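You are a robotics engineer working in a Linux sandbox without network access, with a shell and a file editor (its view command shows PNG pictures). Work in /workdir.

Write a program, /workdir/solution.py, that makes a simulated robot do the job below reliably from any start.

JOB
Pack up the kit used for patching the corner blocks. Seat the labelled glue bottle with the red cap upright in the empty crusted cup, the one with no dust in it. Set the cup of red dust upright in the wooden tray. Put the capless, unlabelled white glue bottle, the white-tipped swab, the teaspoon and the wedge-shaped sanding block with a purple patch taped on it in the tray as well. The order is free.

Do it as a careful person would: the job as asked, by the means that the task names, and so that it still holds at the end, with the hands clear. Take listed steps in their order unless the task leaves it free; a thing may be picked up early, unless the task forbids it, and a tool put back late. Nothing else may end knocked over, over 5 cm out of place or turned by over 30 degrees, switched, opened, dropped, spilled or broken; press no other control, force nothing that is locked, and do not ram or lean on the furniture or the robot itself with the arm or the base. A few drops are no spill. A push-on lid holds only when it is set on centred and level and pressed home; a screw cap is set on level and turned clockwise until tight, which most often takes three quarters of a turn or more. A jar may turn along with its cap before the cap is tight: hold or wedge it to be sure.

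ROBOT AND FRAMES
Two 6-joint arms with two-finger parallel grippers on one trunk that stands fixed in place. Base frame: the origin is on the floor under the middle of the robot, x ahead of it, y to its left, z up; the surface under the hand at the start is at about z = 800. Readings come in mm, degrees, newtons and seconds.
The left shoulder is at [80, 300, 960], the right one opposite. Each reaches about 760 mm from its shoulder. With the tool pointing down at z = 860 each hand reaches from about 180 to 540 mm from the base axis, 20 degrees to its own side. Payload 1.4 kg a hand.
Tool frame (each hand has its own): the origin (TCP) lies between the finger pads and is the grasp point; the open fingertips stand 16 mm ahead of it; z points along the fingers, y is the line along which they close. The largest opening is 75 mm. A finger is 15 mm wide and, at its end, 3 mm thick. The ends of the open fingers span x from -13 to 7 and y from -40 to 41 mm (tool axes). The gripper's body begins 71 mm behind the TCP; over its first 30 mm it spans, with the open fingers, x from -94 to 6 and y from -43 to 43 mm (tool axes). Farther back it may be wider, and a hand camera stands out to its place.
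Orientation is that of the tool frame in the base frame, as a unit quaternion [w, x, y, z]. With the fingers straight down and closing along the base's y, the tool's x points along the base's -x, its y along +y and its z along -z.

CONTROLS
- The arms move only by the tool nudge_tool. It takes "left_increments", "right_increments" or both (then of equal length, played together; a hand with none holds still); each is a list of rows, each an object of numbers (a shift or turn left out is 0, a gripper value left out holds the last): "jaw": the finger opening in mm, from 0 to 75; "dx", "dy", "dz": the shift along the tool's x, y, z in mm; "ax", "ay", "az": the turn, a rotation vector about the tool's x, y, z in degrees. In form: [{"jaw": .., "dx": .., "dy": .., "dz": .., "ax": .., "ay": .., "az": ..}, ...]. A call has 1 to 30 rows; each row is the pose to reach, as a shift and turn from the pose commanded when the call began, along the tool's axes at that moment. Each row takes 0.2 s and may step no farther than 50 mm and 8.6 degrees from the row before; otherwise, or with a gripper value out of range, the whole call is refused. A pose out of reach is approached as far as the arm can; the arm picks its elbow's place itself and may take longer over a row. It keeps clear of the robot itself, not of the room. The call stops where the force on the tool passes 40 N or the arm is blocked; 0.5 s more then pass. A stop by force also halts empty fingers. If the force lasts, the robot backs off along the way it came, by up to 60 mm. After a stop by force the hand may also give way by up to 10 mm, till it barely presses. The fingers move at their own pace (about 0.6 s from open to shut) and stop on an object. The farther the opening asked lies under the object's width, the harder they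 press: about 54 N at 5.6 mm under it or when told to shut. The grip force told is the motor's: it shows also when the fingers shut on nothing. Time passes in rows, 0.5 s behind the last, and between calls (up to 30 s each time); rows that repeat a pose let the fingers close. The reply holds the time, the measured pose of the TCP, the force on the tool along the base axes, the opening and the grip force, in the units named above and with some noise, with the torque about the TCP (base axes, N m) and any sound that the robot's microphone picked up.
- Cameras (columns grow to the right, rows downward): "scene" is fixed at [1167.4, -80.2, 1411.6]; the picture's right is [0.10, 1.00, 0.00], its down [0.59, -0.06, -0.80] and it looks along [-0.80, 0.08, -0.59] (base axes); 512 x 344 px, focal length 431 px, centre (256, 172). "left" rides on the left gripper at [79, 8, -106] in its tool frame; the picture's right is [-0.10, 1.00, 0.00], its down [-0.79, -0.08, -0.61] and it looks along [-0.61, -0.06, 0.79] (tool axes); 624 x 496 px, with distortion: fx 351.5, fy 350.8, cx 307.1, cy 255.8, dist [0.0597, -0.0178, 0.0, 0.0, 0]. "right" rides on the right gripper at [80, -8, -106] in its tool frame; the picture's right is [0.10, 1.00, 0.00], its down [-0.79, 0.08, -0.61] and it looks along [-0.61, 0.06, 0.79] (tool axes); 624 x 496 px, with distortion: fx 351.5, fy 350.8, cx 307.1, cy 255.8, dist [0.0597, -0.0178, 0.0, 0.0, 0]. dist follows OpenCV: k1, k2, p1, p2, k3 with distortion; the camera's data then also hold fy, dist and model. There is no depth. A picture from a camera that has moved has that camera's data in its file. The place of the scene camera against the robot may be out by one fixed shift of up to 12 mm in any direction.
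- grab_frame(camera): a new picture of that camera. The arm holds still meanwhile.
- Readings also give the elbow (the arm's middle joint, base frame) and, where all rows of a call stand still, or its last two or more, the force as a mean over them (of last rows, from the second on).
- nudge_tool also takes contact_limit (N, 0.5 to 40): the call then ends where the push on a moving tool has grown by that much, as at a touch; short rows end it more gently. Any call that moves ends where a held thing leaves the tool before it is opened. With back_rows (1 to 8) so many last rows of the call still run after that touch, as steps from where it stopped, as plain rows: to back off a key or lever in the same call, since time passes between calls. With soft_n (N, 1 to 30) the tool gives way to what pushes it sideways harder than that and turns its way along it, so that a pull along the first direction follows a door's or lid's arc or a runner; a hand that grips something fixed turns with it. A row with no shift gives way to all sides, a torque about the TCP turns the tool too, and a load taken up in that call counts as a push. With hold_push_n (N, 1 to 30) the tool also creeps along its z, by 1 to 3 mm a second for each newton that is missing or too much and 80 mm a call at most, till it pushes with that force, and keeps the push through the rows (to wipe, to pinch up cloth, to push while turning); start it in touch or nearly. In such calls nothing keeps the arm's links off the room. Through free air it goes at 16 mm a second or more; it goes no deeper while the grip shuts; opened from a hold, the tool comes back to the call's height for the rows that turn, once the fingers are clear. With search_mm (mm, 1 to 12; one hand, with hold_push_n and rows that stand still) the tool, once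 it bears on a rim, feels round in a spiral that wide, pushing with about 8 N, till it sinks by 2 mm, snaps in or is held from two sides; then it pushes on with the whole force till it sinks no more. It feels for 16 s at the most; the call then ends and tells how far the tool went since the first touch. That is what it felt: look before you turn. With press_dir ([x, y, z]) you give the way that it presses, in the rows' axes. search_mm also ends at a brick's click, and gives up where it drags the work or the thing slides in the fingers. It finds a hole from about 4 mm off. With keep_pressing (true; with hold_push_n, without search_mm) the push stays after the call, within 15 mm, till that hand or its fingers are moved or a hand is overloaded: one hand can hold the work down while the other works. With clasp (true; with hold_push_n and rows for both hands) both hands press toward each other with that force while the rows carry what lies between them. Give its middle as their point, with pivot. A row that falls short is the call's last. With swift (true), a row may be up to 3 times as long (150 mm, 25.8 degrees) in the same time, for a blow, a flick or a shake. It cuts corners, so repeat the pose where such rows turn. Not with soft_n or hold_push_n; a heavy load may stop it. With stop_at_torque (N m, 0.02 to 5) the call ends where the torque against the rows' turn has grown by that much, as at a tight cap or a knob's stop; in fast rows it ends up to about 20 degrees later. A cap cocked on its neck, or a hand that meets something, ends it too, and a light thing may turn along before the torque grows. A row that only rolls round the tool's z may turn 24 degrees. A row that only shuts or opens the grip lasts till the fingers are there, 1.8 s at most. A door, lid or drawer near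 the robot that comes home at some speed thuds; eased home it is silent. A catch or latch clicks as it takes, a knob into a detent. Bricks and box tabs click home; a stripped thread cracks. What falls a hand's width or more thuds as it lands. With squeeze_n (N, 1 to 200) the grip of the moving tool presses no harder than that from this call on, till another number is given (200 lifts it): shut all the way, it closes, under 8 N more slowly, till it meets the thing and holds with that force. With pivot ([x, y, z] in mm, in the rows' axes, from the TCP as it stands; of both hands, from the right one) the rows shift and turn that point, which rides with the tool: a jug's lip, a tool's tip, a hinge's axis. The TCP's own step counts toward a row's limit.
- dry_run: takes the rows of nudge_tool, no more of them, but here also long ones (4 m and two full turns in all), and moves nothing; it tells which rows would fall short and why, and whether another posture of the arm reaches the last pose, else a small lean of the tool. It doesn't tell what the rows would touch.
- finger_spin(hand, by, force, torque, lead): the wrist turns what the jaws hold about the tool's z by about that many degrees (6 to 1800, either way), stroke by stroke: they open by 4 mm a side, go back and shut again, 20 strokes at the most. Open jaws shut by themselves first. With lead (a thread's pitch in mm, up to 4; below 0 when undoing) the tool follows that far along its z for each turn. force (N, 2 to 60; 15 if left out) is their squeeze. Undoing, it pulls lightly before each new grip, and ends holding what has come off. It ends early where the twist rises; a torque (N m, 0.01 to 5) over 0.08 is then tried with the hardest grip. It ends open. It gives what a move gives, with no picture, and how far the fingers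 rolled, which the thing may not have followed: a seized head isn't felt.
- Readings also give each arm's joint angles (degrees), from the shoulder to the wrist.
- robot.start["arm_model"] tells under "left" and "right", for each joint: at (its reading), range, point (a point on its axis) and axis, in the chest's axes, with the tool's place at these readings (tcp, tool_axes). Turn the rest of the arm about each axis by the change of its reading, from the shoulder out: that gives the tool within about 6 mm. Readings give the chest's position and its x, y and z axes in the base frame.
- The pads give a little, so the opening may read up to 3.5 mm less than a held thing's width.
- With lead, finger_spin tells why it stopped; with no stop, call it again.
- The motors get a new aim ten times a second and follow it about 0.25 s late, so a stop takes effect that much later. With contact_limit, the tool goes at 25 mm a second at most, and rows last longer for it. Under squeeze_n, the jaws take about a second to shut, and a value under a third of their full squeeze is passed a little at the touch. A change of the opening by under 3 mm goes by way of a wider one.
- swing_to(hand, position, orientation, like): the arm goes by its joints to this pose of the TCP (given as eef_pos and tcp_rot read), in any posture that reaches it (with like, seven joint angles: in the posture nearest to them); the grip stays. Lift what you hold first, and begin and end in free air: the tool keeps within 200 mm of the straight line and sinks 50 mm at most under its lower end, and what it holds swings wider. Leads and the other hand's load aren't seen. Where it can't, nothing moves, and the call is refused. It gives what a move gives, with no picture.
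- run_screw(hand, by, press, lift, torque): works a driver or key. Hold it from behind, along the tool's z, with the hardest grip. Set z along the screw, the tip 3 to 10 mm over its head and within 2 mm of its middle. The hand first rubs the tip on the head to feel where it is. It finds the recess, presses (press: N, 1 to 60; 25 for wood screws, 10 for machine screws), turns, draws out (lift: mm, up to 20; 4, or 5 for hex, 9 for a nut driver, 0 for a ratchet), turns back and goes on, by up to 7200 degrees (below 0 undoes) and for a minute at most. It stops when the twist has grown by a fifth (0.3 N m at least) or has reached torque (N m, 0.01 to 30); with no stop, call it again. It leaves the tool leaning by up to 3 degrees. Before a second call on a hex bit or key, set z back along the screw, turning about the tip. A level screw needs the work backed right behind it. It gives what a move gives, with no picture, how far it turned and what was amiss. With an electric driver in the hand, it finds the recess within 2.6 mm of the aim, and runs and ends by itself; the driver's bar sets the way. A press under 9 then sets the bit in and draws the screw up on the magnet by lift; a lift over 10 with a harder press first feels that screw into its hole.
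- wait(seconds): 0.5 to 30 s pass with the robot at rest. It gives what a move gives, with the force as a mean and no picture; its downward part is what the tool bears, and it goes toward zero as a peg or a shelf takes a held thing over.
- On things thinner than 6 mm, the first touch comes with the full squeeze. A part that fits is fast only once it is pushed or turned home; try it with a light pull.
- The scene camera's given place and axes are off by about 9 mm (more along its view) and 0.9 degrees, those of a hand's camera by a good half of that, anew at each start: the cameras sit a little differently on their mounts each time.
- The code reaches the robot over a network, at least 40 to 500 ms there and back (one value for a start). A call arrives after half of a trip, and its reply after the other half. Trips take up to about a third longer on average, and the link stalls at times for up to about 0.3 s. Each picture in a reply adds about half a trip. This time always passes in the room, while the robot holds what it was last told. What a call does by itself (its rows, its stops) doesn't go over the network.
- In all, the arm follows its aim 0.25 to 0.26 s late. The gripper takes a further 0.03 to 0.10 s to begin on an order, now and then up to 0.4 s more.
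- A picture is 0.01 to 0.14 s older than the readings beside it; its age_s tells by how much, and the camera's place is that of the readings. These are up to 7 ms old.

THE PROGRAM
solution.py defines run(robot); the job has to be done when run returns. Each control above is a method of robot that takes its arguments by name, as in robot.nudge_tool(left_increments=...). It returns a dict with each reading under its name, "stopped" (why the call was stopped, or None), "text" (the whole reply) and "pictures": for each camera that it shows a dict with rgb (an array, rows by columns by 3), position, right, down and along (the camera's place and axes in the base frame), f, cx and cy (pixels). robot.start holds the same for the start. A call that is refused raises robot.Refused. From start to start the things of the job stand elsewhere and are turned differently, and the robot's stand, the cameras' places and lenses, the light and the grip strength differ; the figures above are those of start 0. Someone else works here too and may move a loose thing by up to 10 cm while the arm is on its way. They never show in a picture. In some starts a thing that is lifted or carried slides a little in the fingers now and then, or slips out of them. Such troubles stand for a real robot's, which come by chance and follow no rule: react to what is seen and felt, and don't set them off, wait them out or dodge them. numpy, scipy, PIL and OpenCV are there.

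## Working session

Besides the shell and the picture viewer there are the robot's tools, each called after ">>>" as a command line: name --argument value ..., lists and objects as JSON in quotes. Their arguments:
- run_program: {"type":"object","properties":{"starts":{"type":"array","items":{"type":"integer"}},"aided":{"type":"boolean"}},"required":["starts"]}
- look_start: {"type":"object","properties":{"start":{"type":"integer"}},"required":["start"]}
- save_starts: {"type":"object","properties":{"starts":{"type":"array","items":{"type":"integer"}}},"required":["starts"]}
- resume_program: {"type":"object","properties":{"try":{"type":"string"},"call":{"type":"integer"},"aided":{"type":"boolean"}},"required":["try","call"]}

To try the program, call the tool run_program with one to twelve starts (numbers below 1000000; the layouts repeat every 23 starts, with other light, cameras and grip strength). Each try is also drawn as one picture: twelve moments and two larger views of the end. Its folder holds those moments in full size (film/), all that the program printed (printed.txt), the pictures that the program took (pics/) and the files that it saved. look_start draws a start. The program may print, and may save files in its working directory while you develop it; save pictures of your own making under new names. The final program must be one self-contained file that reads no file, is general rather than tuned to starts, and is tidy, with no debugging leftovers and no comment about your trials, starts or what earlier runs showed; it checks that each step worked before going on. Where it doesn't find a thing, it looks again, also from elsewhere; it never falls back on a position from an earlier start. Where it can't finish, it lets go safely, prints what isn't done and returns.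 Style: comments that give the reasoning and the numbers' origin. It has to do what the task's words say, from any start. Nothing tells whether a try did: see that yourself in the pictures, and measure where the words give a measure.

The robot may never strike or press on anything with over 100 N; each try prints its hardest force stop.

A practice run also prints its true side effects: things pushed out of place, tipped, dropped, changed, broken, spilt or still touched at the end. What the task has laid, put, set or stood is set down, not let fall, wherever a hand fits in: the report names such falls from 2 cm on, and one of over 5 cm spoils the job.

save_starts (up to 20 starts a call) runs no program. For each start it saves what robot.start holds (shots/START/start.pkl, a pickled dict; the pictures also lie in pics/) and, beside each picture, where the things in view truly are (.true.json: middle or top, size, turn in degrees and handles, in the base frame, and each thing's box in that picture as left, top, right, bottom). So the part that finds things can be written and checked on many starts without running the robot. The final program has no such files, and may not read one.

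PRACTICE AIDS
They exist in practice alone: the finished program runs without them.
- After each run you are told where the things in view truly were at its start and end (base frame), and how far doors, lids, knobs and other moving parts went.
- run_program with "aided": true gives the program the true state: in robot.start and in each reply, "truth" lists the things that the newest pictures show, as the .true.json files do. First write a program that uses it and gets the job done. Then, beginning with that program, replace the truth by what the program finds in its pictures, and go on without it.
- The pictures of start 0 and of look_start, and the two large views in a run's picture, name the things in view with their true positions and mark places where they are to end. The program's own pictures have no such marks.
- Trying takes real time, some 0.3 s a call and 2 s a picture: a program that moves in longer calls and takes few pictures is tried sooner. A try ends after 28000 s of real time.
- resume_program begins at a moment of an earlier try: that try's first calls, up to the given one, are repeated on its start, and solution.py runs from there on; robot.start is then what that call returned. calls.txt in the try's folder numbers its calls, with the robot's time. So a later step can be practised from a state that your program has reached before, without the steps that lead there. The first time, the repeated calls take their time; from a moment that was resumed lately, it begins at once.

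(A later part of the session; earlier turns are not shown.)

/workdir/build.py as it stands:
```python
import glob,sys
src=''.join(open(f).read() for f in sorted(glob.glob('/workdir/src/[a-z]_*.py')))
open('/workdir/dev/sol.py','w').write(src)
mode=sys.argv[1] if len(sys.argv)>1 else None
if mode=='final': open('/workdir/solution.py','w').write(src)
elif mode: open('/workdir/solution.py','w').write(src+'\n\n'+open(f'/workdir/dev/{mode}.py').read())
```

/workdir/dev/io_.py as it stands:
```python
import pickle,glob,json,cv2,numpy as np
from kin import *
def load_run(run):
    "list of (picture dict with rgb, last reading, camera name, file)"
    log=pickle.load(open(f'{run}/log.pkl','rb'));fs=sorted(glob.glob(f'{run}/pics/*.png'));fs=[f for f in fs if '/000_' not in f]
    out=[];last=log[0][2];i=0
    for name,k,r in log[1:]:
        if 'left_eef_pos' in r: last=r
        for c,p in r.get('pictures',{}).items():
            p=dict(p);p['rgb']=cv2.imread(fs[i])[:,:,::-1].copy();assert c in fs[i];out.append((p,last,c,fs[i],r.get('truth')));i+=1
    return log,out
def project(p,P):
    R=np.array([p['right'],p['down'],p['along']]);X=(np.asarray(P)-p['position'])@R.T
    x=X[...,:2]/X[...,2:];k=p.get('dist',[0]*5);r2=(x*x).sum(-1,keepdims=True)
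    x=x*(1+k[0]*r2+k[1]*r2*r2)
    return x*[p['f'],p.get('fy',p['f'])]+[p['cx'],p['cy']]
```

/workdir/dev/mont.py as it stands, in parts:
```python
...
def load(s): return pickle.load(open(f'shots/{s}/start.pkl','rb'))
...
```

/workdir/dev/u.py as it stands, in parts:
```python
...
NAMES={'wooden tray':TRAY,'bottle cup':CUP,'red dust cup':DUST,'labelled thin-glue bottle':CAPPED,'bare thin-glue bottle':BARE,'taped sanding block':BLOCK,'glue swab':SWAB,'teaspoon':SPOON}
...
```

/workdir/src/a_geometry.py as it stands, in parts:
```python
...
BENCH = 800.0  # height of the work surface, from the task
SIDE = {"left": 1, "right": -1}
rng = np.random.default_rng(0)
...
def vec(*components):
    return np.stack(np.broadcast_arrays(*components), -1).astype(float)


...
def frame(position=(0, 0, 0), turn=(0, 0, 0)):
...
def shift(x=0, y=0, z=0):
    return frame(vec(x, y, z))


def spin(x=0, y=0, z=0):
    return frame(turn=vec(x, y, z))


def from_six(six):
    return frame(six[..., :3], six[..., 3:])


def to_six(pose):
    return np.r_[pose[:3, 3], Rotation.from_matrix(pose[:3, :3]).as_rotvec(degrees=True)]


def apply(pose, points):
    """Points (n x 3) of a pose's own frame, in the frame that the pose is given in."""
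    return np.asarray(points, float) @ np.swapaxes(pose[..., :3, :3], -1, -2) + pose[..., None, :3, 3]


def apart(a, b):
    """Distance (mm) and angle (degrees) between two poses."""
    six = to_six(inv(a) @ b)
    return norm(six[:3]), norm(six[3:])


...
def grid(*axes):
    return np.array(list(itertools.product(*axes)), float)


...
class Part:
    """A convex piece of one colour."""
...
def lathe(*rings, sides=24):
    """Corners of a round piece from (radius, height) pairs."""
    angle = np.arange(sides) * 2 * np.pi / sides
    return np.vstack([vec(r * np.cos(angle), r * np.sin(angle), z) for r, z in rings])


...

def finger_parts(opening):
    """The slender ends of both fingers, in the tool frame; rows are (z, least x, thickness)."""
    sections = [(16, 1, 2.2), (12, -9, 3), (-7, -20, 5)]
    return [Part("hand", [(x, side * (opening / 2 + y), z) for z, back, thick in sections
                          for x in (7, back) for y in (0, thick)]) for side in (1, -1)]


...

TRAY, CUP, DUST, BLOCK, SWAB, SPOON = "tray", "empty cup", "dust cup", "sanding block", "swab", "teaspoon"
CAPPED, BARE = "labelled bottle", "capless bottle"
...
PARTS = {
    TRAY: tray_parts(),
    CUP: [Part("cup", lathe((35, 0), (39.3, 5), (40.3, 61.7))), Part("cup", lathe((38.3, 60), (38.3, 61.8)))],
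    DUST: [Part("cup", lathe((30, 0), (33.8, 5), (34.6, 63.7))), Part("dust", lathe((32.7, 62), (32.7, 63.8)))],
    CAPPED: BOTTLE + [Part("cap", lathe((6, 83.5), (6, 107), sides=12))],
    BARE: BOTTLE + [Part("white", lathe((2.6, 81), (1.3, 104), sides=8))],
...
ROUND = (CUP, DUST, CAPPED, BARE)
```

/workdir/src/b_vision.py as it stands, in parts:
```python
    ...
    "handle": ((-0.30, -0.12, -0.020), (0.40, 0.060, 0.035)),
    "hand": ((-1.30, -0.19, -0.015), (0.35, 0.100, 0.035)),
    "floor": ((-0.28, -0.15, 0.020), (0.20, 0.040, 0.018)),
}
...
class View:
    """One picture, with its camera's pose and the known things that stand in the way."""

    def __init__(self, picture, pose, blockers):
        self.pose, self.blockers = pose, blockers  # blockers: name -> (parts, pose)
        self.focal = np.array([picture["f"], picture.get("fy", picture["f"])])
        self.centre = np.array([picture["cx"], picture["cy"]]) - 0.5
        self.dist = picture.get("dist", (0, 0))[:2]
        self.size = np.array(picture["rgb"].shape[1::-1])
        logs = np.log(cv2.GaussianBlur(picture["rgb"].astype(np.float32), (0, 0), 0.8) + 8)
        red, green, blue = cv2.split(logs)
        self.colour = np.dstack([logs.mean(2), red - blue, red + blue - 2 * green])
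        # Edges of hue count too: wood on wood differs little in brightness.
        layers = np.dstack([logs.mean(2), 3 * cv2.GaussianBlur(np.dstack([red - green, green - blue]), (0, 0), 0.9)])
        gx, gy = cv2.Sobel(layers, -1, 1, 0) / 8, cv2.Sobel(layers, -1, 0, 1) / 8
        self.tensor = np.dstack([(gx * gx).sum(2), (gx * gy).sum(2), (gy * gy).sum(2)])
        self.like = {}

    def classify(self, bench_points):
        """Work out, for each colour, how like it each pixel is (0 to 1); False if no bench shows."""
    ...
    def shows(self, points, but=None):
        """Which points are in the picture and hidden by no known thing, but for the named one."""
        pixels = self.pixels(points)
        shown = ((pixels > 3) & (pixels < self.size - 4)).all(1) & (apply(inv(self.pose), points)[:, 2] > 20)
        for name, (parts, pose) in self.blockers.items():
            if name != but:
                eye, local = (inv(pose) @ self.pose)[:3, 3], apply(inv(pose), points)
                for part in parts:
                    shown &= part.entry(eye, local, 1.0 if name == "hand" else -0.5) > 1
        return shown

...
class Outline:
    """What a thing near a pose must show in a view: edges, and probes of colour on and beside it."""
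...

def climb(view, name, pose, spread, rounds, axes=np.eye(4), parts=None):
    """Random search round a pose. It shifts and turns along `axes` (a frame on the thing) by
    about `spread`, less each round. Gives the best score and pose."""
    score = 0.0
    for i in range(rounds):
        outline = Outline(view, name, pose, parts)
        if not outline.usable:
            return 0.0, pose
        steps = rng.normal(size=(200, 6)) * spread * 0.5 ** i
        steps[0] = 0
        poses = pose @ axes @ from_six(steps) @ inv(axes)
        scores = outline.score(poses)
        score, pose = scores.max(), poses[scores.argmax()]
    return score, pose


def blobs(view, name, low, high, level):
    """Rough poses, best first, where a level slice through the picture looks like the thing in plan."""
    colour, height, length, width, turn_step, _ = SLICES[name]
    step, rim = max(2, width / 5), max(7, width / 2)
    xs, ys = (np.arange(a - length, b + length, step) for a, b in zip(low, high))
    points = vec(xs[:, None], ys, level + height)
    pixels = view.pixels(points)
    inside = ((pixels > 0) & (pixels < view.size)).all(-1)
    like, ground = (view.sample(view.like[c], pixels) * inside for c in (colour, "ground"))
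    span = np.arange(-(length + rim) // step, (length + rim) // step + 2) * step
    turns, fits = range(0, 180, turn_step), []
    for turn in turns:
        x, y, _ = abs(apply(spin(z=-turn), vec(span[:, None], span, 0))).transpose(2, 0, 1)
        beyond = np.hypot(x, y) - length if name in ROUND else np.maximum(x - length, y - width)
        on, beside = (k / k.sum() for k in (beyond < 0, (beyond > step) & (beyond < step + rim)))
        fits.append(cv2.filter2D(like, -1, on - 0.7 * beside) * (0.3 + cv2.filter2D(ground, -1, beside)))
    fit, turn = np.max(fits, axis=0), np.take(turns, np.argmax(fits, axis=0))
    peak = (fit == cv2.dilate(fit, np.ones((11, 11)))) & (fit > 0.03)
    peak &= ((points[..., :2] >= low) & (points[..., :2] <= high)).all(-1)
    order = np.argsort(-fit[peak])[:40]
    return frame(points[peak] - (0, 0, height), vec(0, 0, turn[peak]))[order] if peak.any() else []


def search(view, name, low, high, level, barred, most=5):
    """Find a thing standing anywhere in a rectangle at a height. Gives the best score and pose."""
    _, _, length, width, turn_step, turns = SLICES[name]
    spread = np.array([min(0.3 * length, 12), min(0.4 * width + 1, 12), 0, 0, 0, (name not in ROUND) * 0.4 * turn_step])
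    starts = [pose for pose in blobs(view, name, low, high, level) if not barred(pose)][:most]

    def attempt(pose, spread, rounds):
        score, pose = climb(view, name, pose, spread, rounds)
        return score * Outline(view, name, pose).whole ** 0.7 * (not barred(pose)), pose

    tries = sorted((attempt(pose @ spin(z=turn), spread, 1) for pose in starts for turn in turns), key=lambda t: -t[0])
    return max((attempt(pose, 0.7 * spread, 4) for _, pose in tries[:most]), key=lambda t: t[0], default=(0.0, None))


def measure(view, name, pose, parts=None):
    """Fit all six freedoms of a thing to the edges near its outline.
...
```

View /workdir/view/s.png

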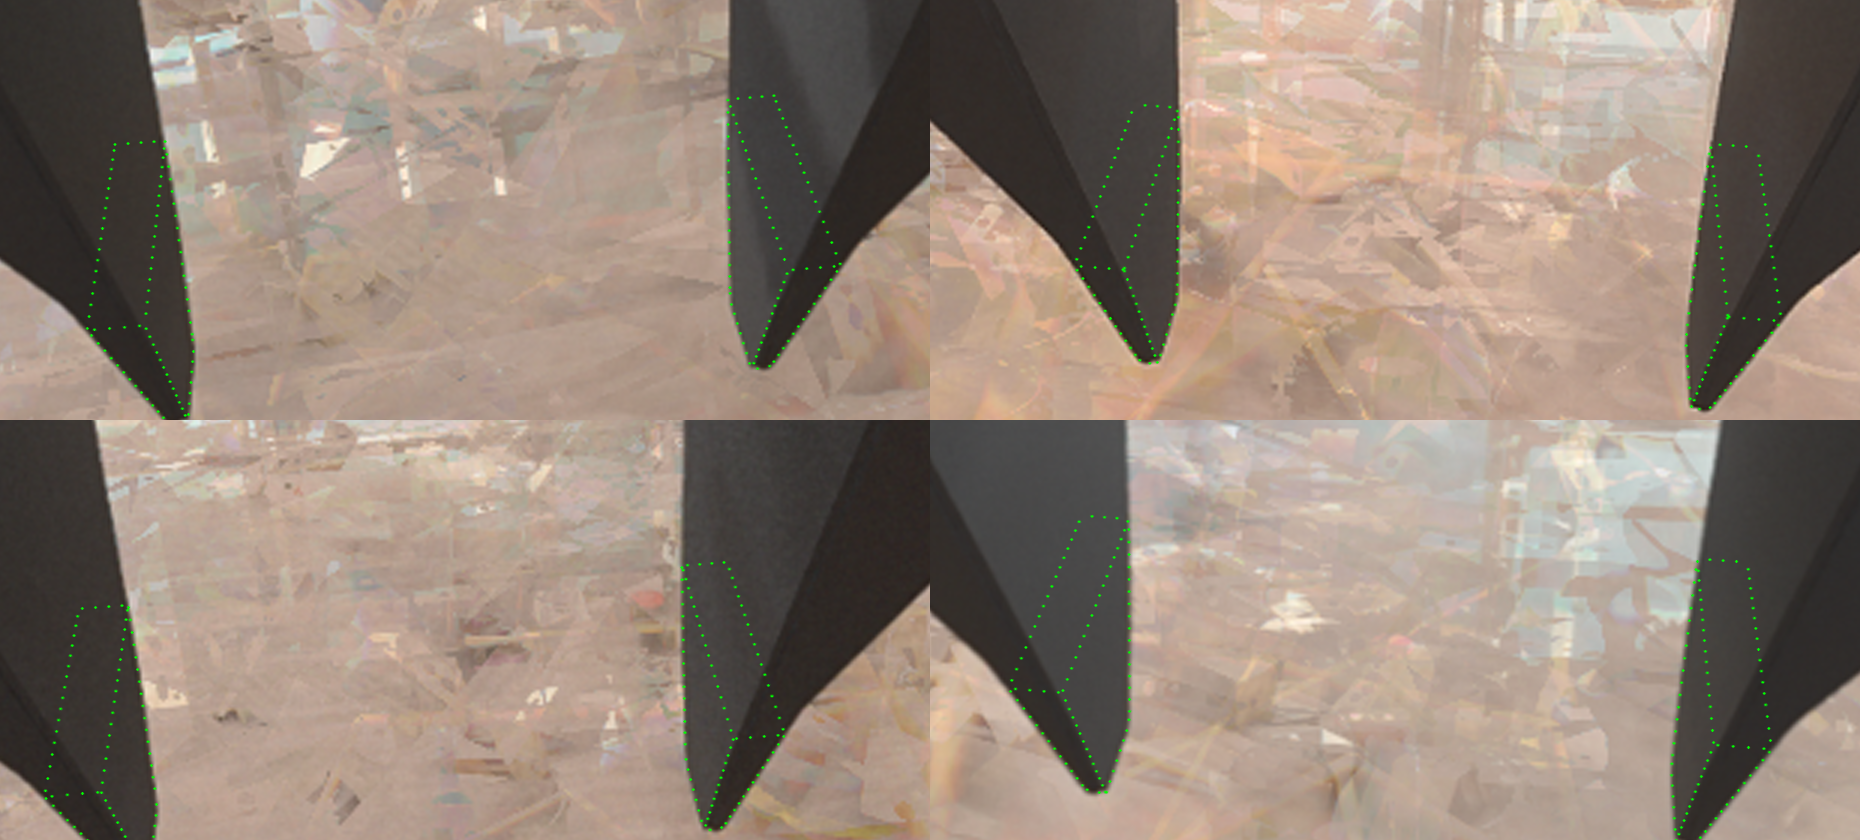

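```bash
cd /workdir && python3 - <<'E'
s=open('src/a_geometry.py').read()
a=s.index('def finger_parts');b=s.index('TRAY, CUP')
s=s[:a]+'''# A finger in sections, in the tool frame: (z, least x, thickness). Its other edge runs along x = 7.
FINGER = np.array([(16, -5, 2.3), (-6, -22.4, 6.3), (-20, -36, 13), (-50, -88, 25), (-58, -88, 28)])


def fingers(opening, sections=FINGER):
    return [Part("hand", [(x, side * (opening / 2 + y), z) for z, back, thick in sections
                          for x in (7, back) for y in (0, thick)]) for side in (1, -1)]


def hand_parts(opening):
    """What a hand hides in a picture: its fingers, its body and its wrist."""
    return (fingers(opening, FINGER[:2]) + fingers(opening, FINGER[1:])
            + [Part("hand", grid((-94, 8), (-65, 65), (-58, -100))), Part("hand", grid((-110, 0), (-45, 45), (-100, -270)))])


'''+s[b:]
s=s.replace('''    return np.r_[pose[:3, 3], Rotation.from_matrix(pose[:3, :3]).as_rotvec(degrees=True)]''','''    turn = Rotation.from_matrix(pose[..., :3, :3].reshape(-1, 3, 3)).as_rotvec(degrees=True)
    return np.concatenate([pose[..., :3, 3], turn.reshape(pose.shape[:-2] + (3,))], -1)''')
s=s.replace("return norm(six[:3]), norm(six[3:])","return norm(six[..., :3], axis=-1), norm(six[..., 3:], axis=-1)")
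s+='''# For keeping clear: boxes (x range, y range, z range). For round things x stands for the radius.
ANY = (-999, 999)
SOLIDS = {
    TRAY: [((96, 104.5), (-84, 84), (0, 50)), ((-104.5, -96), (-84, 84), (0, 50)),
           ((-104, 104), (76, 84.5), (0, 50)), ((-104, 104), (-84.5, -76), (0, 50))],
    CUP: [((37, 42), ANY, (0, 63))],
    DUST: [((32, 35.5), ANY, (0, 64)), ((-33, 33), ANY, (0, 39))],
    CAPPED: [((-17, 16.5), ANY, (0, 56)), ((-11, 11), ANY, (0, 68)), ((-6, 6), ANY, (0, 107))],
    BARE: [((-17, 16.5), ANY, (0, 56)), ((-11, 11), ANY, (0, 68)), ((-6, 6), ANY, (0, 104))],
    BLOCK: [((-x, x), (-15.5, 15.5), (0, z)) for x, z in ((42, 10), (30, 23), (16, 36))],
    SWAB: [((-86, 66), (-2, 2), (0, 6)), ((66, 86), (-5, 5), (0, 9))],
    SPOON: [((-70, 25), (-4, 4), (0, 13)), ((25, 71), (-14, 14), (0, 10))],
}
# Points that stand for each thing when it is tested against the others.
SKINS = {
    TRAY: grid((-100, 0, 100), (-80, 0, 80), (25,)),
    CUP: lathe((40, 3), (41, 62), sides=12),
    DUST: lathe((33, 1), (35, 30), (36, 63), sides=14),
    CAPPED: lathe((16, 1), (16.5, 25), (16.5, 50), sides=10),
    BARE: lathe((16, 1), (16.5, 25), (16.5, 50), sides=10),
    BLOCK: np.vstack([grid((-42, -21, 0, 21, 42), (-15.5, 15.5), (1,)), grid((-7, 7), (-15.5, 15.5), (35,))]),
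    SWAB: grid(np.linspace(-86, 86, 16), (-2, 2), (3,)),
    SPOON: np.vstack([grid(np.linspace(-70, 25, 8), (-3, 3), (4,)), lathe((1, 5), sides=10) * (22.5, 14.2, 1) + (48, 0, 0)]),
}


def gap(name, pose, points):
    """Distance of points from a thing; below zero inside it."""
    local = apply(inv(pose), points)
    if name in ROUND:
        local = vec(np.hypot(local[..., 0], local[..., 1]), 0, local[..., 2])
    gaps = []
    for box in np.array(SOLIDS[name]):
        x, y, z = (abs(local[..., k] - box[k].mean()) - np.ptp(box[k]) / 2 for k in range(3))
        most = np.maximum(x, np.maximum(y, z))
        gaps.append(np.where(most < 0, most, np.sqrt(x.clip(0) ** 2 + y.clip(0) ** 2 + z.clip(0) ** 2)))
    return np.min(gaps, axis=0)


# ---------------------------------------------------------------- arms
# Links and ranges are those of robot.start["arm_model"]. Joints: azimuth, shoulder, elbow,
# wrist pitch, wrist swing, roll.
UPPER_ARM, FOREARM, ELBOW_STRAIGHT = 264, math.hypot(60, 245), math.degrees(math.atan2(60, 245))
JOINT_LOW, JOINT_HIGH = np.array([(-140, -88, 2, -88, -88, -118), (140, 118, 175, 88, 88, 118)])


def shoulder(hand):
    return np.array([60, 300 * SIDE[hand], 960])


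def azimuth(hand, point):
    offset = point[..., :2] - shoulder(hand)[:2]
    return np.degrees(np.arctan2(offset[..., 1], offset[..., 0]))


def forward(hand, joints):
    around, upper, elbow, pitch, swing, roll = np.moveaxis(joints, -1, 0)
    return (frame(shoulder(hand), vec(0, 0, around)) @ frame((20, 0, 0), vec(0, upper, 0))
            @ frame((0, 0, UPPER_ARM), vec(0, elbow, 0)) @ frame((-60, 0, 245), vec(0, pitch, 0))
            @ frame((0, 0, 73.8), vec(-swing, 0, 0)) @ spin(z=roll) @ shift(44, 0, 166.5))


def inverse(hand, tool):
    """Joint angles for a tool pose, and the distance from shoulder to wrist that it needs."""
    wrist = apply(tool, [(-44, 0, -166.5)])[..., 0, :]
    around = azimuth(hand, wrist)
    axes = spin(z=-around) @ tool
    pitch = np.arctan2(axes[..., 0, 2], axes[..., 2, 2]) % (2 * np.pi)
    swing, roll = np.arcsin(axes[..., 1, 2].clip(-1, 1)), np.arctan2(axes[..., 1, 0], axes[..., 1, 1])
    wrist = wrist - shoulder(hand)
    out = np.hypot(wrist[..., 0], wrist[..., 1]) - 20 - 73.8 * np.sin(pitch)
    up = wrist[..., 2] - 73.8 * np.cos(pitch)
    span = np.hypot(out, up)
    bend = np.arccos(np.clip((span ** 2 - UPPER_ARM ** 2 - FOREARM ** 2) / (2 * UPPER_ARM * FOREARM), -1, 1))
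    upper = np.arctan2(out, up) - np.arctan2(FOREARM * np.sin(bend), UPPER_ARM + FOREARM * np.cos(bend))
    upper, elbow, pitch, swing, roll = np.degrees([upper, bend, pitch, swing, roll])
    elbow = elbow + ELBOW_STRAIGHT
    return vec(around, upper, elbow, pitch - upper - elbow, swing, roll), span


def pointing(position, heading, tilt):
    """A tool pose whose fingers lean from straight down toward a heading; the camera trails behind."""
    return frame(position, vec(0, 0, heading)) @ spin(y=180 - np.asarray(tilt))
'''
open('src/a_geometry.py','w').write(s)

s=open('src/b_vision.py').read()
s=s.replace('"hand": ((-1.30, -0.19, -0.015), (0.35, 0.100, 0.035))','"hand": ((-1.15, -0.11, -0.010), (0.28, 0.090, 0.030))').replace('"floor": ((-0.28, -0.15, 0.020), (0.20, 0.040, 0.018))','"floor": ((-0.25, -0.15, 0.020), (0.18, 0.025, 0.016))')
s=s.replace('1.0 if name == "hand" else -0.5','1.5 if name in SIDE else -0.5')
a=s.index('def climb');b=s.index('def blobs')
s=s[:a]+'''def climb(view, name, pose, spread, rounds, parts=None):
    """Random search round a pose, narrower each round. `spread` (6 x 6) turns unit noise into
    shifts and turns of the thing. Gives the best score and pose."""
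    score = 0.0
    for i in range(rounds):
        outline = Outline(view, name, pose, parts)
        if not outline.usable:
            return 0.0, pose
        steps = rng.normal(size=(250, 6)) @ spread.T * 0.55 ** i
        steps[0] = 0
        poses = pose @ from_six(steps)
        scores = outline.score(poses)
        score, pose = scores.max(), poses[scores.argmax()]
    return score, pose


'''+s[b:]
s=s.replace("def blobs(view, name, low, high, level):","def blobs(view, name, low, high, ground):").replace("    points = vec(xs[:, None], ys, level + height)\n","    points = vec(xs[:, None], ys, height)\n    points[..., 2] += ground(points)\n")
s=s.replace("like, ground = (view.sample","like, plain = (view.sample").replace("cv2.filter2D(ground, -1","cv2.filter2D(plain, -1")
s=s.replace("def search(view, name, low, high, level, barred, most=5):","def search(view, name, low, high, ground, barred, most=5):").replace("blobs(view, name, low, high, level) if","blobs(view, name, low, high, ground) if").replace("standing anywhere in a rectangle at a height.","standing anywhere in a rectangle.")
s=s.replace("spread = np.array([min(0.3","spread = np.diag([min(0.3")
open('src/b_vision.py','w').write(s)
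E
cat > src/c_world.py <<'E'


# ---------------------------------------------------------------- what is where
FLOORS = {TRAY: 8, CUP: 3}  # thickness of their bottoms
BENCH_AREA = np.array([(280, -520), (830, 470)])  # all that an arm could reach
BENCH_POINTS = grid(range(430, 740, 12), range(-400, 330, 15), (BENCH,))
FOUND = 0.38  # true matches mostly score 0.45 to 0.75, chance ones under 0.35
PLAY = np.array([1.5, 1.5, 1.5, 0.4, 0.4, 0.4])  # what a hand's error changes by from posture to posture
SLIP = np.array([2.5, 0.7, 2.5, 2, 4, 2])  # a held thing mostly moves in the plane of the pads


def camera_pose(picture):
    return np.vstack([np.column_stack([picture[k] for k in ("right", "down", "along", "position")]), (0, 0, 0, 1)])


def read_pose(reply, hand):
    turn = Rotation.from_quat(np.roll(reply[hand + "_tcp_rot"], -1)).as_rotvec(degrees=True)
    return frame(reply[hand + "_eef_pos"], turn)


class World:
    """A Kalman filter over the poses of the things and the errors of the cameras and joints.

    Readings are degrees and millimetres off, but a hand's camera sees both its fingertips and
    things of known size standing on the bench, which fixes where the fingers truly are."""

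    def __init__(self, robot):
        self.robot = robot
        start = robot.start
        blocks = ["scene", *PARTS, *itertools.product(SIDE, ("joints", "play", "mount"))]
        self.block = {key: slice(6 * i, 6 * i + 6) for i, key in enumerate(blocks)}
        self.error = np.zeros(6 * len(blocks))
        self.cover = np.zeros((len(self.error),) * 2)
        self.anchor, self.holder = {}, {}  # thing -> its pose (in the hand, if held); thing -> hand
        self.scene = camera_pose(start["pictures"]["scene"])
        self.reset("scene", (10, 10, 12, 1, 1, 1))
        self.joints, self.opening, self.mount, self.calibrated = {}, {}, {}, dict.fromkeys(SIDE, 0)
        for hand in SIDE:
            self.mount[hand] = inv(read_pose(start, hand)) @ camera_pose(start["pictures"][hand])
            self.joints[hand] = inverse(hand, read_pose(start, hand))[0]
            self.reset((hand, "joints"), (1, 1, 1, 2, 2, 2))
            self.reset((hand, "play"), PLAY)
            self.reset((hand, "mount"), (4, 4, 4, 0.6, 0.6, 0.6))
        self.read(start)

    def reset(self, key, spread):
        block = self.block[key]
        self.error[block] = self.cover[block] = self.cover[:, block] = 0
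        self.loosen(key, spread)

    def loosen(self, key, spread):
        self.cover[self.block[key], self.block[key]] += np.diag(np.square(spread))

    def read(self, reply):
        for hand in SIDE:
            self.opening[hand] = reply[hand + "_opening"]
            self.move_to(hand, read_pose(reply, hand))

    def move_to(self, hand, reading):
        """The farther a hand has gone, the less its last error says about the next."""
        distance, angle = apart(forward(hand, self.joints[hand]), reading)
        keep, block = math.exp(-distance / 400 - angle / 90), self.block[hand, "play"]
        self.error[block] *= keep
        self.cover[block] *= keep
        self.cover[:, block] *= keep
        self.loosen((hand, "play"), PLAY * math.sqrt(1 - keep ** 2))
        self.joints[hand] = inverse(hand, reading)[0]

    def pose(self, key, error=None):
        """The true pose of a hand or a thing."""
        error = self.error if error is None else error
        if key in SIDE:
            joints = self.joints[key] + error[..., self.block[key, "joints"]]
            return forward(key, joints) @ from_six(error[..., self.block[key, "play"]])
        own = from_six(error[..., self.block[key]])
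        if key in self.holder:
            return self.pose(self.holder[key], error) @ own @ self.anchor[key]
        return self.anchor[key] @ own

    def camera(self, name, error=None):
        error = self.error if error is None else error
        if name == "scene":
            return self.scene @ from_six(error[..., self.block[name]])
        return self.pose(name, error) @ self.mount[name] @ from_six(error[..., self.block[name, "mount"]])

    def joints_for(self, hand, tools):
        """What the joints will read when the hand truly has these poses, and the arm's span then."""
        joints, span = inverse(hand, tools @ inv(from_six(self.error[self.block[hand, "play"]])))
        return joints - self.error[self.block[hand, "joints"]], span

    def standing(self, but=None):
        return {name: self.pose(name) for name in self.anchor if name not in self.holder and name != but}

    def within(self, name, points):
        """Which points lie over the inside of the tray or of the empty cup."""
        local = apply(inv(self.pose(name)), points)[..., :2]
        return (abs(local) < (96.5, 76.5)).all(-1) if name == TRAY else norm(local, axis=-1) < 38.5

    def ground(self, points, but=None):
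        height = np.full(points.shape[:-1], BENCH)
        for name, floor in FLOORS.items():
            if name in self.anchor and name != but:
                height += floor * self.within(name, points)
        return height

    def stand(self, name, pose, doubt):
        """Note a thing as standing level near this pose, to within `doubt` mm."""
        self.holder.pop(name, None)
        turn = math.degrees(math.atan2(pose[1, 0], pose[0, 0]))
        self.anchor[name] = frame((*pose[:2, 3], self.ground(pose[None, :3, 3], name)[0]), (0, 0, turn))
        self.reset(name, (doubt, doubt, 0.4, 0.3, 0.3, 0 if name in ROUND else doubt / 2))

    def hold(self, name, hand, grip):
        self.holder[name], self.anchor[name] = hand, inv(grip)
        self.reset(name, SLIP)

    def forget(self, name):
        self.holder.pop(name, None)
        self.anchor.pop(name, None)

    def relative(self, camera, key, origin):
        """Where a camera should see a thing, as a small move from `origin`, and how each error bears on that."""
        errors = self.error + 0.01 * np.eye(len(self.error) + 1, len(self.error), -1)
        seen = to_six(inv(origin) @ inv(self.camera(camera, errors)) @ self.pose(key, errors))
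        return seen[0], (seen[1:] - seen[0]).T / 0.01

    def absorb(self, view, camera, key, pose, parts=None):
        """Measure a thing closely and update the filter, unless that goes against all known so far."""
        fit = measure(view, key, pose, parts)
        if fit is None:
            return False
        pose, rows, values = fit
        expected, slope = self.relative(camera, key, inv(view.pose) @ pose)
        rows, surprise = rows @ slope, values - rows @ expected
        weight = inv(rows @ self.cover @ rows.T + np.eye(6))
        if surprise @ weight @ surprise > 30:  # chi-square, six freedoms
            return False
        gain = self.cover @ rows.T @ weight
        self.error += gain @ surprise
        self.cover -= gain @ rows @ self.cover
        self.aim(view, camera)
        return True

    def aim(self, view, camera):
        """Bring a view up to date with the filter."""
        view.pose = self.camera(camera)
        view.blockers = {name: (PARTS[name], self.pose(name)) for name in self.anchor}
        view.blockers.update({hand: (view.hands[hand], self.pose(hand)) for hand in SIDE})

    def follow(self, view, camera, key, widen=1.3, parts=None):
        """Search for a thing as far round its expected pose as the filter is in doubt."""
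        pose = self.pose(key)
        _, slope = self.relative(camera, key, inv(view.pose) @ pose)
        values, vectors = np.linalg.eigh(slope @ self.cover @ slope.T)
        spread = vectors * np.sqrt(values.clip(0)) * widen
        rounds = 3 + int(math.log2(1 + norm(spread[:3]) / 2))
        return max((climb(view, key, pose, spread, rounds, parts) for _ in range(rounds - 2)), key=lambda t: t[0])

    def seek(self, view, name, area):
        """Search an area for a thing that stands free of the others."""
        others = self.standing(but=name)

        def barred(pose):
            points = apply(pose, np.vstack([SKINS[name], PARTS[name][0].filling]))
            inside = any(self.within(box, pose[None, :3, 3])[0] for box in FLOORS if box in others)
            return (inside and name in FLOORS) or any(
                gap(other, at, points).min() < -5 or norm(at[:2, 3] - pose[:2, 3]) < 25 * (other in ROUND and other != CUP)
                for other, at in others.items())

        return search(view, name, *area, lambda points: self.ground(points, name), barred)

    def look(self, camera):
        """Take a picture and learn from it. Gives the score of each thing that should show in it."""
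        picture = self.robot.grab_frame(camera=camera)["pictures"][camera]
        if camera in SIDE:
            self.move_to(camera, camera_pose(picture) @ inv(self.mount[camera]))
        view = View(picture, {hand: hand_parts(self.opening[hand]) for hand in SIDE})
        self.aim(view, camera)
        if not view.classify(BENCH_POINTS):
            return {}
        if camera in SIDE and self.opening[camera] > 70 and self.calibrated[camera] < 3:
            tips = fingers(self.opening[camera], FINGER[:2])
            score, pose = self.follow(view, camera, camera, parts=tips)
            self.calibrated[camera] += bool(score > 0.3 and self.absorb(view, camera, camera, pose, tips))

        # Large things first: they fix the camera, and the search for the small ones narrows.
        scores, missed = {}, []
        for name in [name for name in PARTS if name in self.anchor]:
            outline = Outline(view, name, self.pose(name))
            if not outline.usable or outline.share < (0.15 if name in self.holder else 0.3):
                continue
            if name in self.holder:
                self.loosen(name, SLIP / 2)
            scores[name], pose = self.follow(view, camera, name)
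            if not (scores[name] > FOUND and self.absorb(view, camera, name, pose)):
                missed.append(name)

        for name in missed:
            if name in self.holder:
                score, pose = self.follow(view, camera, name, widen=4)
                if score > FOUND:
                    self.hold(name, self.holder[name], inv(pose) @ self.pose(self.holder[name]))
            else:  # someone may have moved it, by up to 10 cm
                near = self.pose(name)[:2, 3]
                score, pose = self.seek(view, name, (near - 130, near + 130))
                if score > max(FOUND, scores[name] - 0.05):
                    self.stand(name, pose, 15)
                else:
                    score = 0
            scores[name] = score if score > FOUND and self.absorb(view, camera, name, pose) else min(scores[name], FOUND)

        for name in [name for name in PARTS if name not in self.anchor]:
            score, pose = self.seek(view, name, BENCH_AREA)
            if score > FOUND:
                self.stand(name, pose, 40)
                self.absorb(view, camera, name, pose)
                scores[name] = score
        return scores
E
python3 - <<'E'
s=open('/workdir/src/b_vision.py').read()
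s=s.replace('''    def __init__(self, picture, pose, blockers):
        self.pose, self.blockers = pose, blockers  # blockers: name -> (parts, pose)
''','''    def __init__(self, picture, hands):
        self.hands = hands  # each hand's parts at its present opening
        self.pose, self.blockers = None, {}  # set by the World; blockers: name -> (parts, pose)
''')
open('/workdir/src/b_vision.py','w').write(s)
E
python3 build.py; cat > dev/t_world.py <<'E'
from u import *
from io_ import load_run
class Fake:
    def grab_frame(s,camera): return {'pictures':{camera:s.p}}
def true_things(tr):
    return {NAMES[t['name']]:frame((t['centre'][0],t['centre'][1],800),(0,0,t['yaw'])) for t in tr if t['name'] in NAMES and 'centre' in t and 'size' in t}
AB={TRAY:'T',CUP:'C',DUST:'D',CAPPED:'L',BARE:'B',BLOCK:'K',SWAB:'W',SPOON:'S'}
def job(run):
    log,pics=load_run(run);G={}
    for l in log[::-1]:
        if l[2].get('truth'): G.update(true_things(l[2]['truth']))
    F={r['f'][-14:]:r for r in pickle.load(open(run+'/fit.pkl','rb'))[1]}
    r=Fake();r.start=log[0][2];w=World(r);out=[run]
    for p,last,c,f,tr in pics:
        w.read(last);r.p=p;t=time.time();pre=w.camera(c);sc=w.look(c);d=to_six(inv(pre)@w.camera(c))
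        e=' '.join('%s%.2f/%.0f'%(AB[n],s,norm(w.pose(n)[:2,3]-G[n][:2,3]) if n in G else -1) for n,s in sc.items())
        out.append('%s %.1fs corr %4.1f %3.1f  %s'%(f.split('/')[-1][:5],time.time()-t,norm(d[:3]),norm(d[3:]),e))
    for h in SIDE: out.append(f"{h} {w.calibrated[h]} {w.error[w.block[h,'joints']]} {w.error[w.block[h,'mount']]}")
    return '\n'.join(out)
if __name__=='__main__':
    from multiprocessing import Pool
    print('\n'.join(Pool(2).map(job,sys.argv[1:])))
E
time python3 dev/t_world.py runs/006_start21 runs/006_start3
```

```text
runs/006_start21
006_s 6.6s corr  9.4 0.2  T0.67/23 C0.51/20 D0.57/26 L0.66/17 B0.66/29 K0.53/28 W0.66/23 S0.56/13
008_r 1.8s corr  1.6 5.2  T0.73/11 C0.65/12 L0.58/9 W0.83/9 S0.65/8
010_r 0.9s corr  1.2 0.7  T0.80/8 W0.81/6 S0.64/5
013_r 1.1s corr  2.2 0.3  T0.71/8 W0.83/6 S0.64/5
015_r 1.5s corr  0.2 0.3  T0.71/8 D0.33/11 L0.62/6 K0.72/11 W0.84/6 S0.58/5
017_r 0.8s corr  1.3 0.1  C0.62/8 L0.57/6 W0.84/5 S0.63/4
020_r 0.5s corr  1.3 0.4  C0.53/8 L0.51/6
022_r 0.5s corr  1.3 0.2  C0.53/8 L0.54/6
024_r 1.1s corr  3.6 0.4  T0.70/7 C0.57/7 D0.27/9
026_r 0.5s corr  2.6 0.2  C0.57/7 D0.61/13
029_r 1.0s corr  0.8 0.5  T0.71/6 C0.58/7 D0.54/10 B0.57/11
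031_r 0.8s corr  3.5 0.3  T0.73/7 D0.60/11 B0.61/11 K0.61/11
036_l 2.1s corr  9.2 1.3  T0.69/5 D0.61/6 B0.60/7 K0.65/9
039_l 1.1s corr  1.2 0.8  T0.68/3 C0.64/2 D0.52/4 B0.58/4 K0.62/7
041_l 0.7s corr  4.3 0.7  D0.54/2 B0.62/2 K0.63/4
043_l 0.5s corr  0.6 1.2  D0.60/2 K0.68/4
046_l 0.6s corr  2.4 0.9  D0.65/2 B0.67/1 K0.70/4
048_l 1.1s corr  2.9 0.6  T0.71/1 C0.62/2 D0.57/3 B0.62/1 K0.66/3
050_l 0.5s corr  0.2 0.4  C0.65/3 D0.50/3
053_l 1.1s corr  2.3 0.7  T0.73/2 C0.54/4 D0.62/4 W0.44/4 S0.58/4
055_l 0.9s corr  2.1 0.6  T0.72/1 C0.61/4 L0.71/4 W0.86/4 S0.58/4
056_s 1.0s corr  1.6 0.2  T0.70/1 C0.59/4 D0.59/4 L0.66/4 B0.65/1 K0.67/3 W0.65/3 S0.57/4
left 3 [-0.25  0.32 -0.21  0.38  0.11 -0.82] [-5.31 -2.55 -1.66 -0.54  0.25  0.4 ]
right 3 [-0.1  -0.17  0.21 -0.49  0.61  3.23] [-0.6  -1.35 -0.21 -0.14 -0.1   0.49]
runs/006_start3
006_s 5.0s corr  5.2 0.6  T0.54/20 C0.63/17 D0.66/21 L0.68/16 B0.55/30 K0.61/26 W0.59/17 S0.56/14
008_r 1.6s corr 19.0 2.7  C0.64/14 L0.50/13 S0.59/13
010_r 0.9s corr  1.4 0.6  L0.51/12 W0.88/13 S0.59/11
013_r 1.3s corr  4.4 0.8  T0.66/13 L0.56/9 W0.89/9 S0.66/7
015_r 1.5s corr  2.7 0.2  T0.74/12 D0.59/14 L0.57/10 K0.68/18 W0.90/8 S0.60/8
017_r 0.7s corr  2.5 0.5  C0.63/10 D0.58/14 L0.61/9
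020_r 0.8s corr  2.1 0.9  C0.58/10 D0.58/13 L0.50/9
022_r 0.6s corr  2.0 0.3  C0.58/11 L0.51/10
024_r 1.1s corr  2.4 1.0  T0.74/12 C0.57/10 D0.37/14 L0.59/9
026_r 0.6s corr  3.0 0.4  C0.56/11 D0.47/15 L0.58/10
029_r 1.1s corr  1.9 0.1  T0.73/12 C0.58/10 D0.46/14 B0.59/17 K0.71/16
031_r 1.0s corr  2.1 0.4  T0.73/12 D0.45/13 B0.57/17 K0.70/16
036_l 1.7s corr  9.0 1.1  T0.73/6 C0.59/4 B0.63/8 K0.62/8
039_l 0.5s corr  1.9 0.6  B0.62/7 K0.56/6
041_l 1.0s corr  5.8 0.2  T0.74/2 C0.64/0 D0.57/3 B0.60/3 K0.64/3
043_l 0.5s corr  1.2 1.1  D0.60/3 B0.72/1 K0.70/2
046_l 0.5s corr  3.5 1.0  D0.54/4 K0.72/2
048_l 1.0s corr  2.6 0.9  T0.71/1 C0.54/4 D0.55/4 L0.59/4 K0.69/2
050_l 0.5s corr  1.4 0.3  C0.57/4 D0.50/4
053_l 1.2s corr  1.4 1.0  T0.75/2 C0.55/5 D0.54/5 L0.58/5 W0.85/4 S0.57/8
055_l 1.0s corr  2.5 0.7  T0.72/3 C0.57/7 D0.64/6 L0.50/6 W0.87/5 S0.54/9
056_s 1.1s corr  2.6 0.2  T0.60/3 C0.68/7 D0.67/6 L0.65/6 B0.57/3 K0.61/4 W0.60/5 S0.59/9
left 3 [ 0.92  0.79 -0.45  1.39 -1.06 -0.24] [-0.85 -0.99  0.84 -0.06  0.19  0.22]
right 3 [ 0.43 -0.55  0.92 -1.73  1.17 -1.53] [-0.84 -3.02 12.63 -0.25 -0.07 -0.35]
real	0m27.624s
user	0m51.946s
sys	0m0.481s
```

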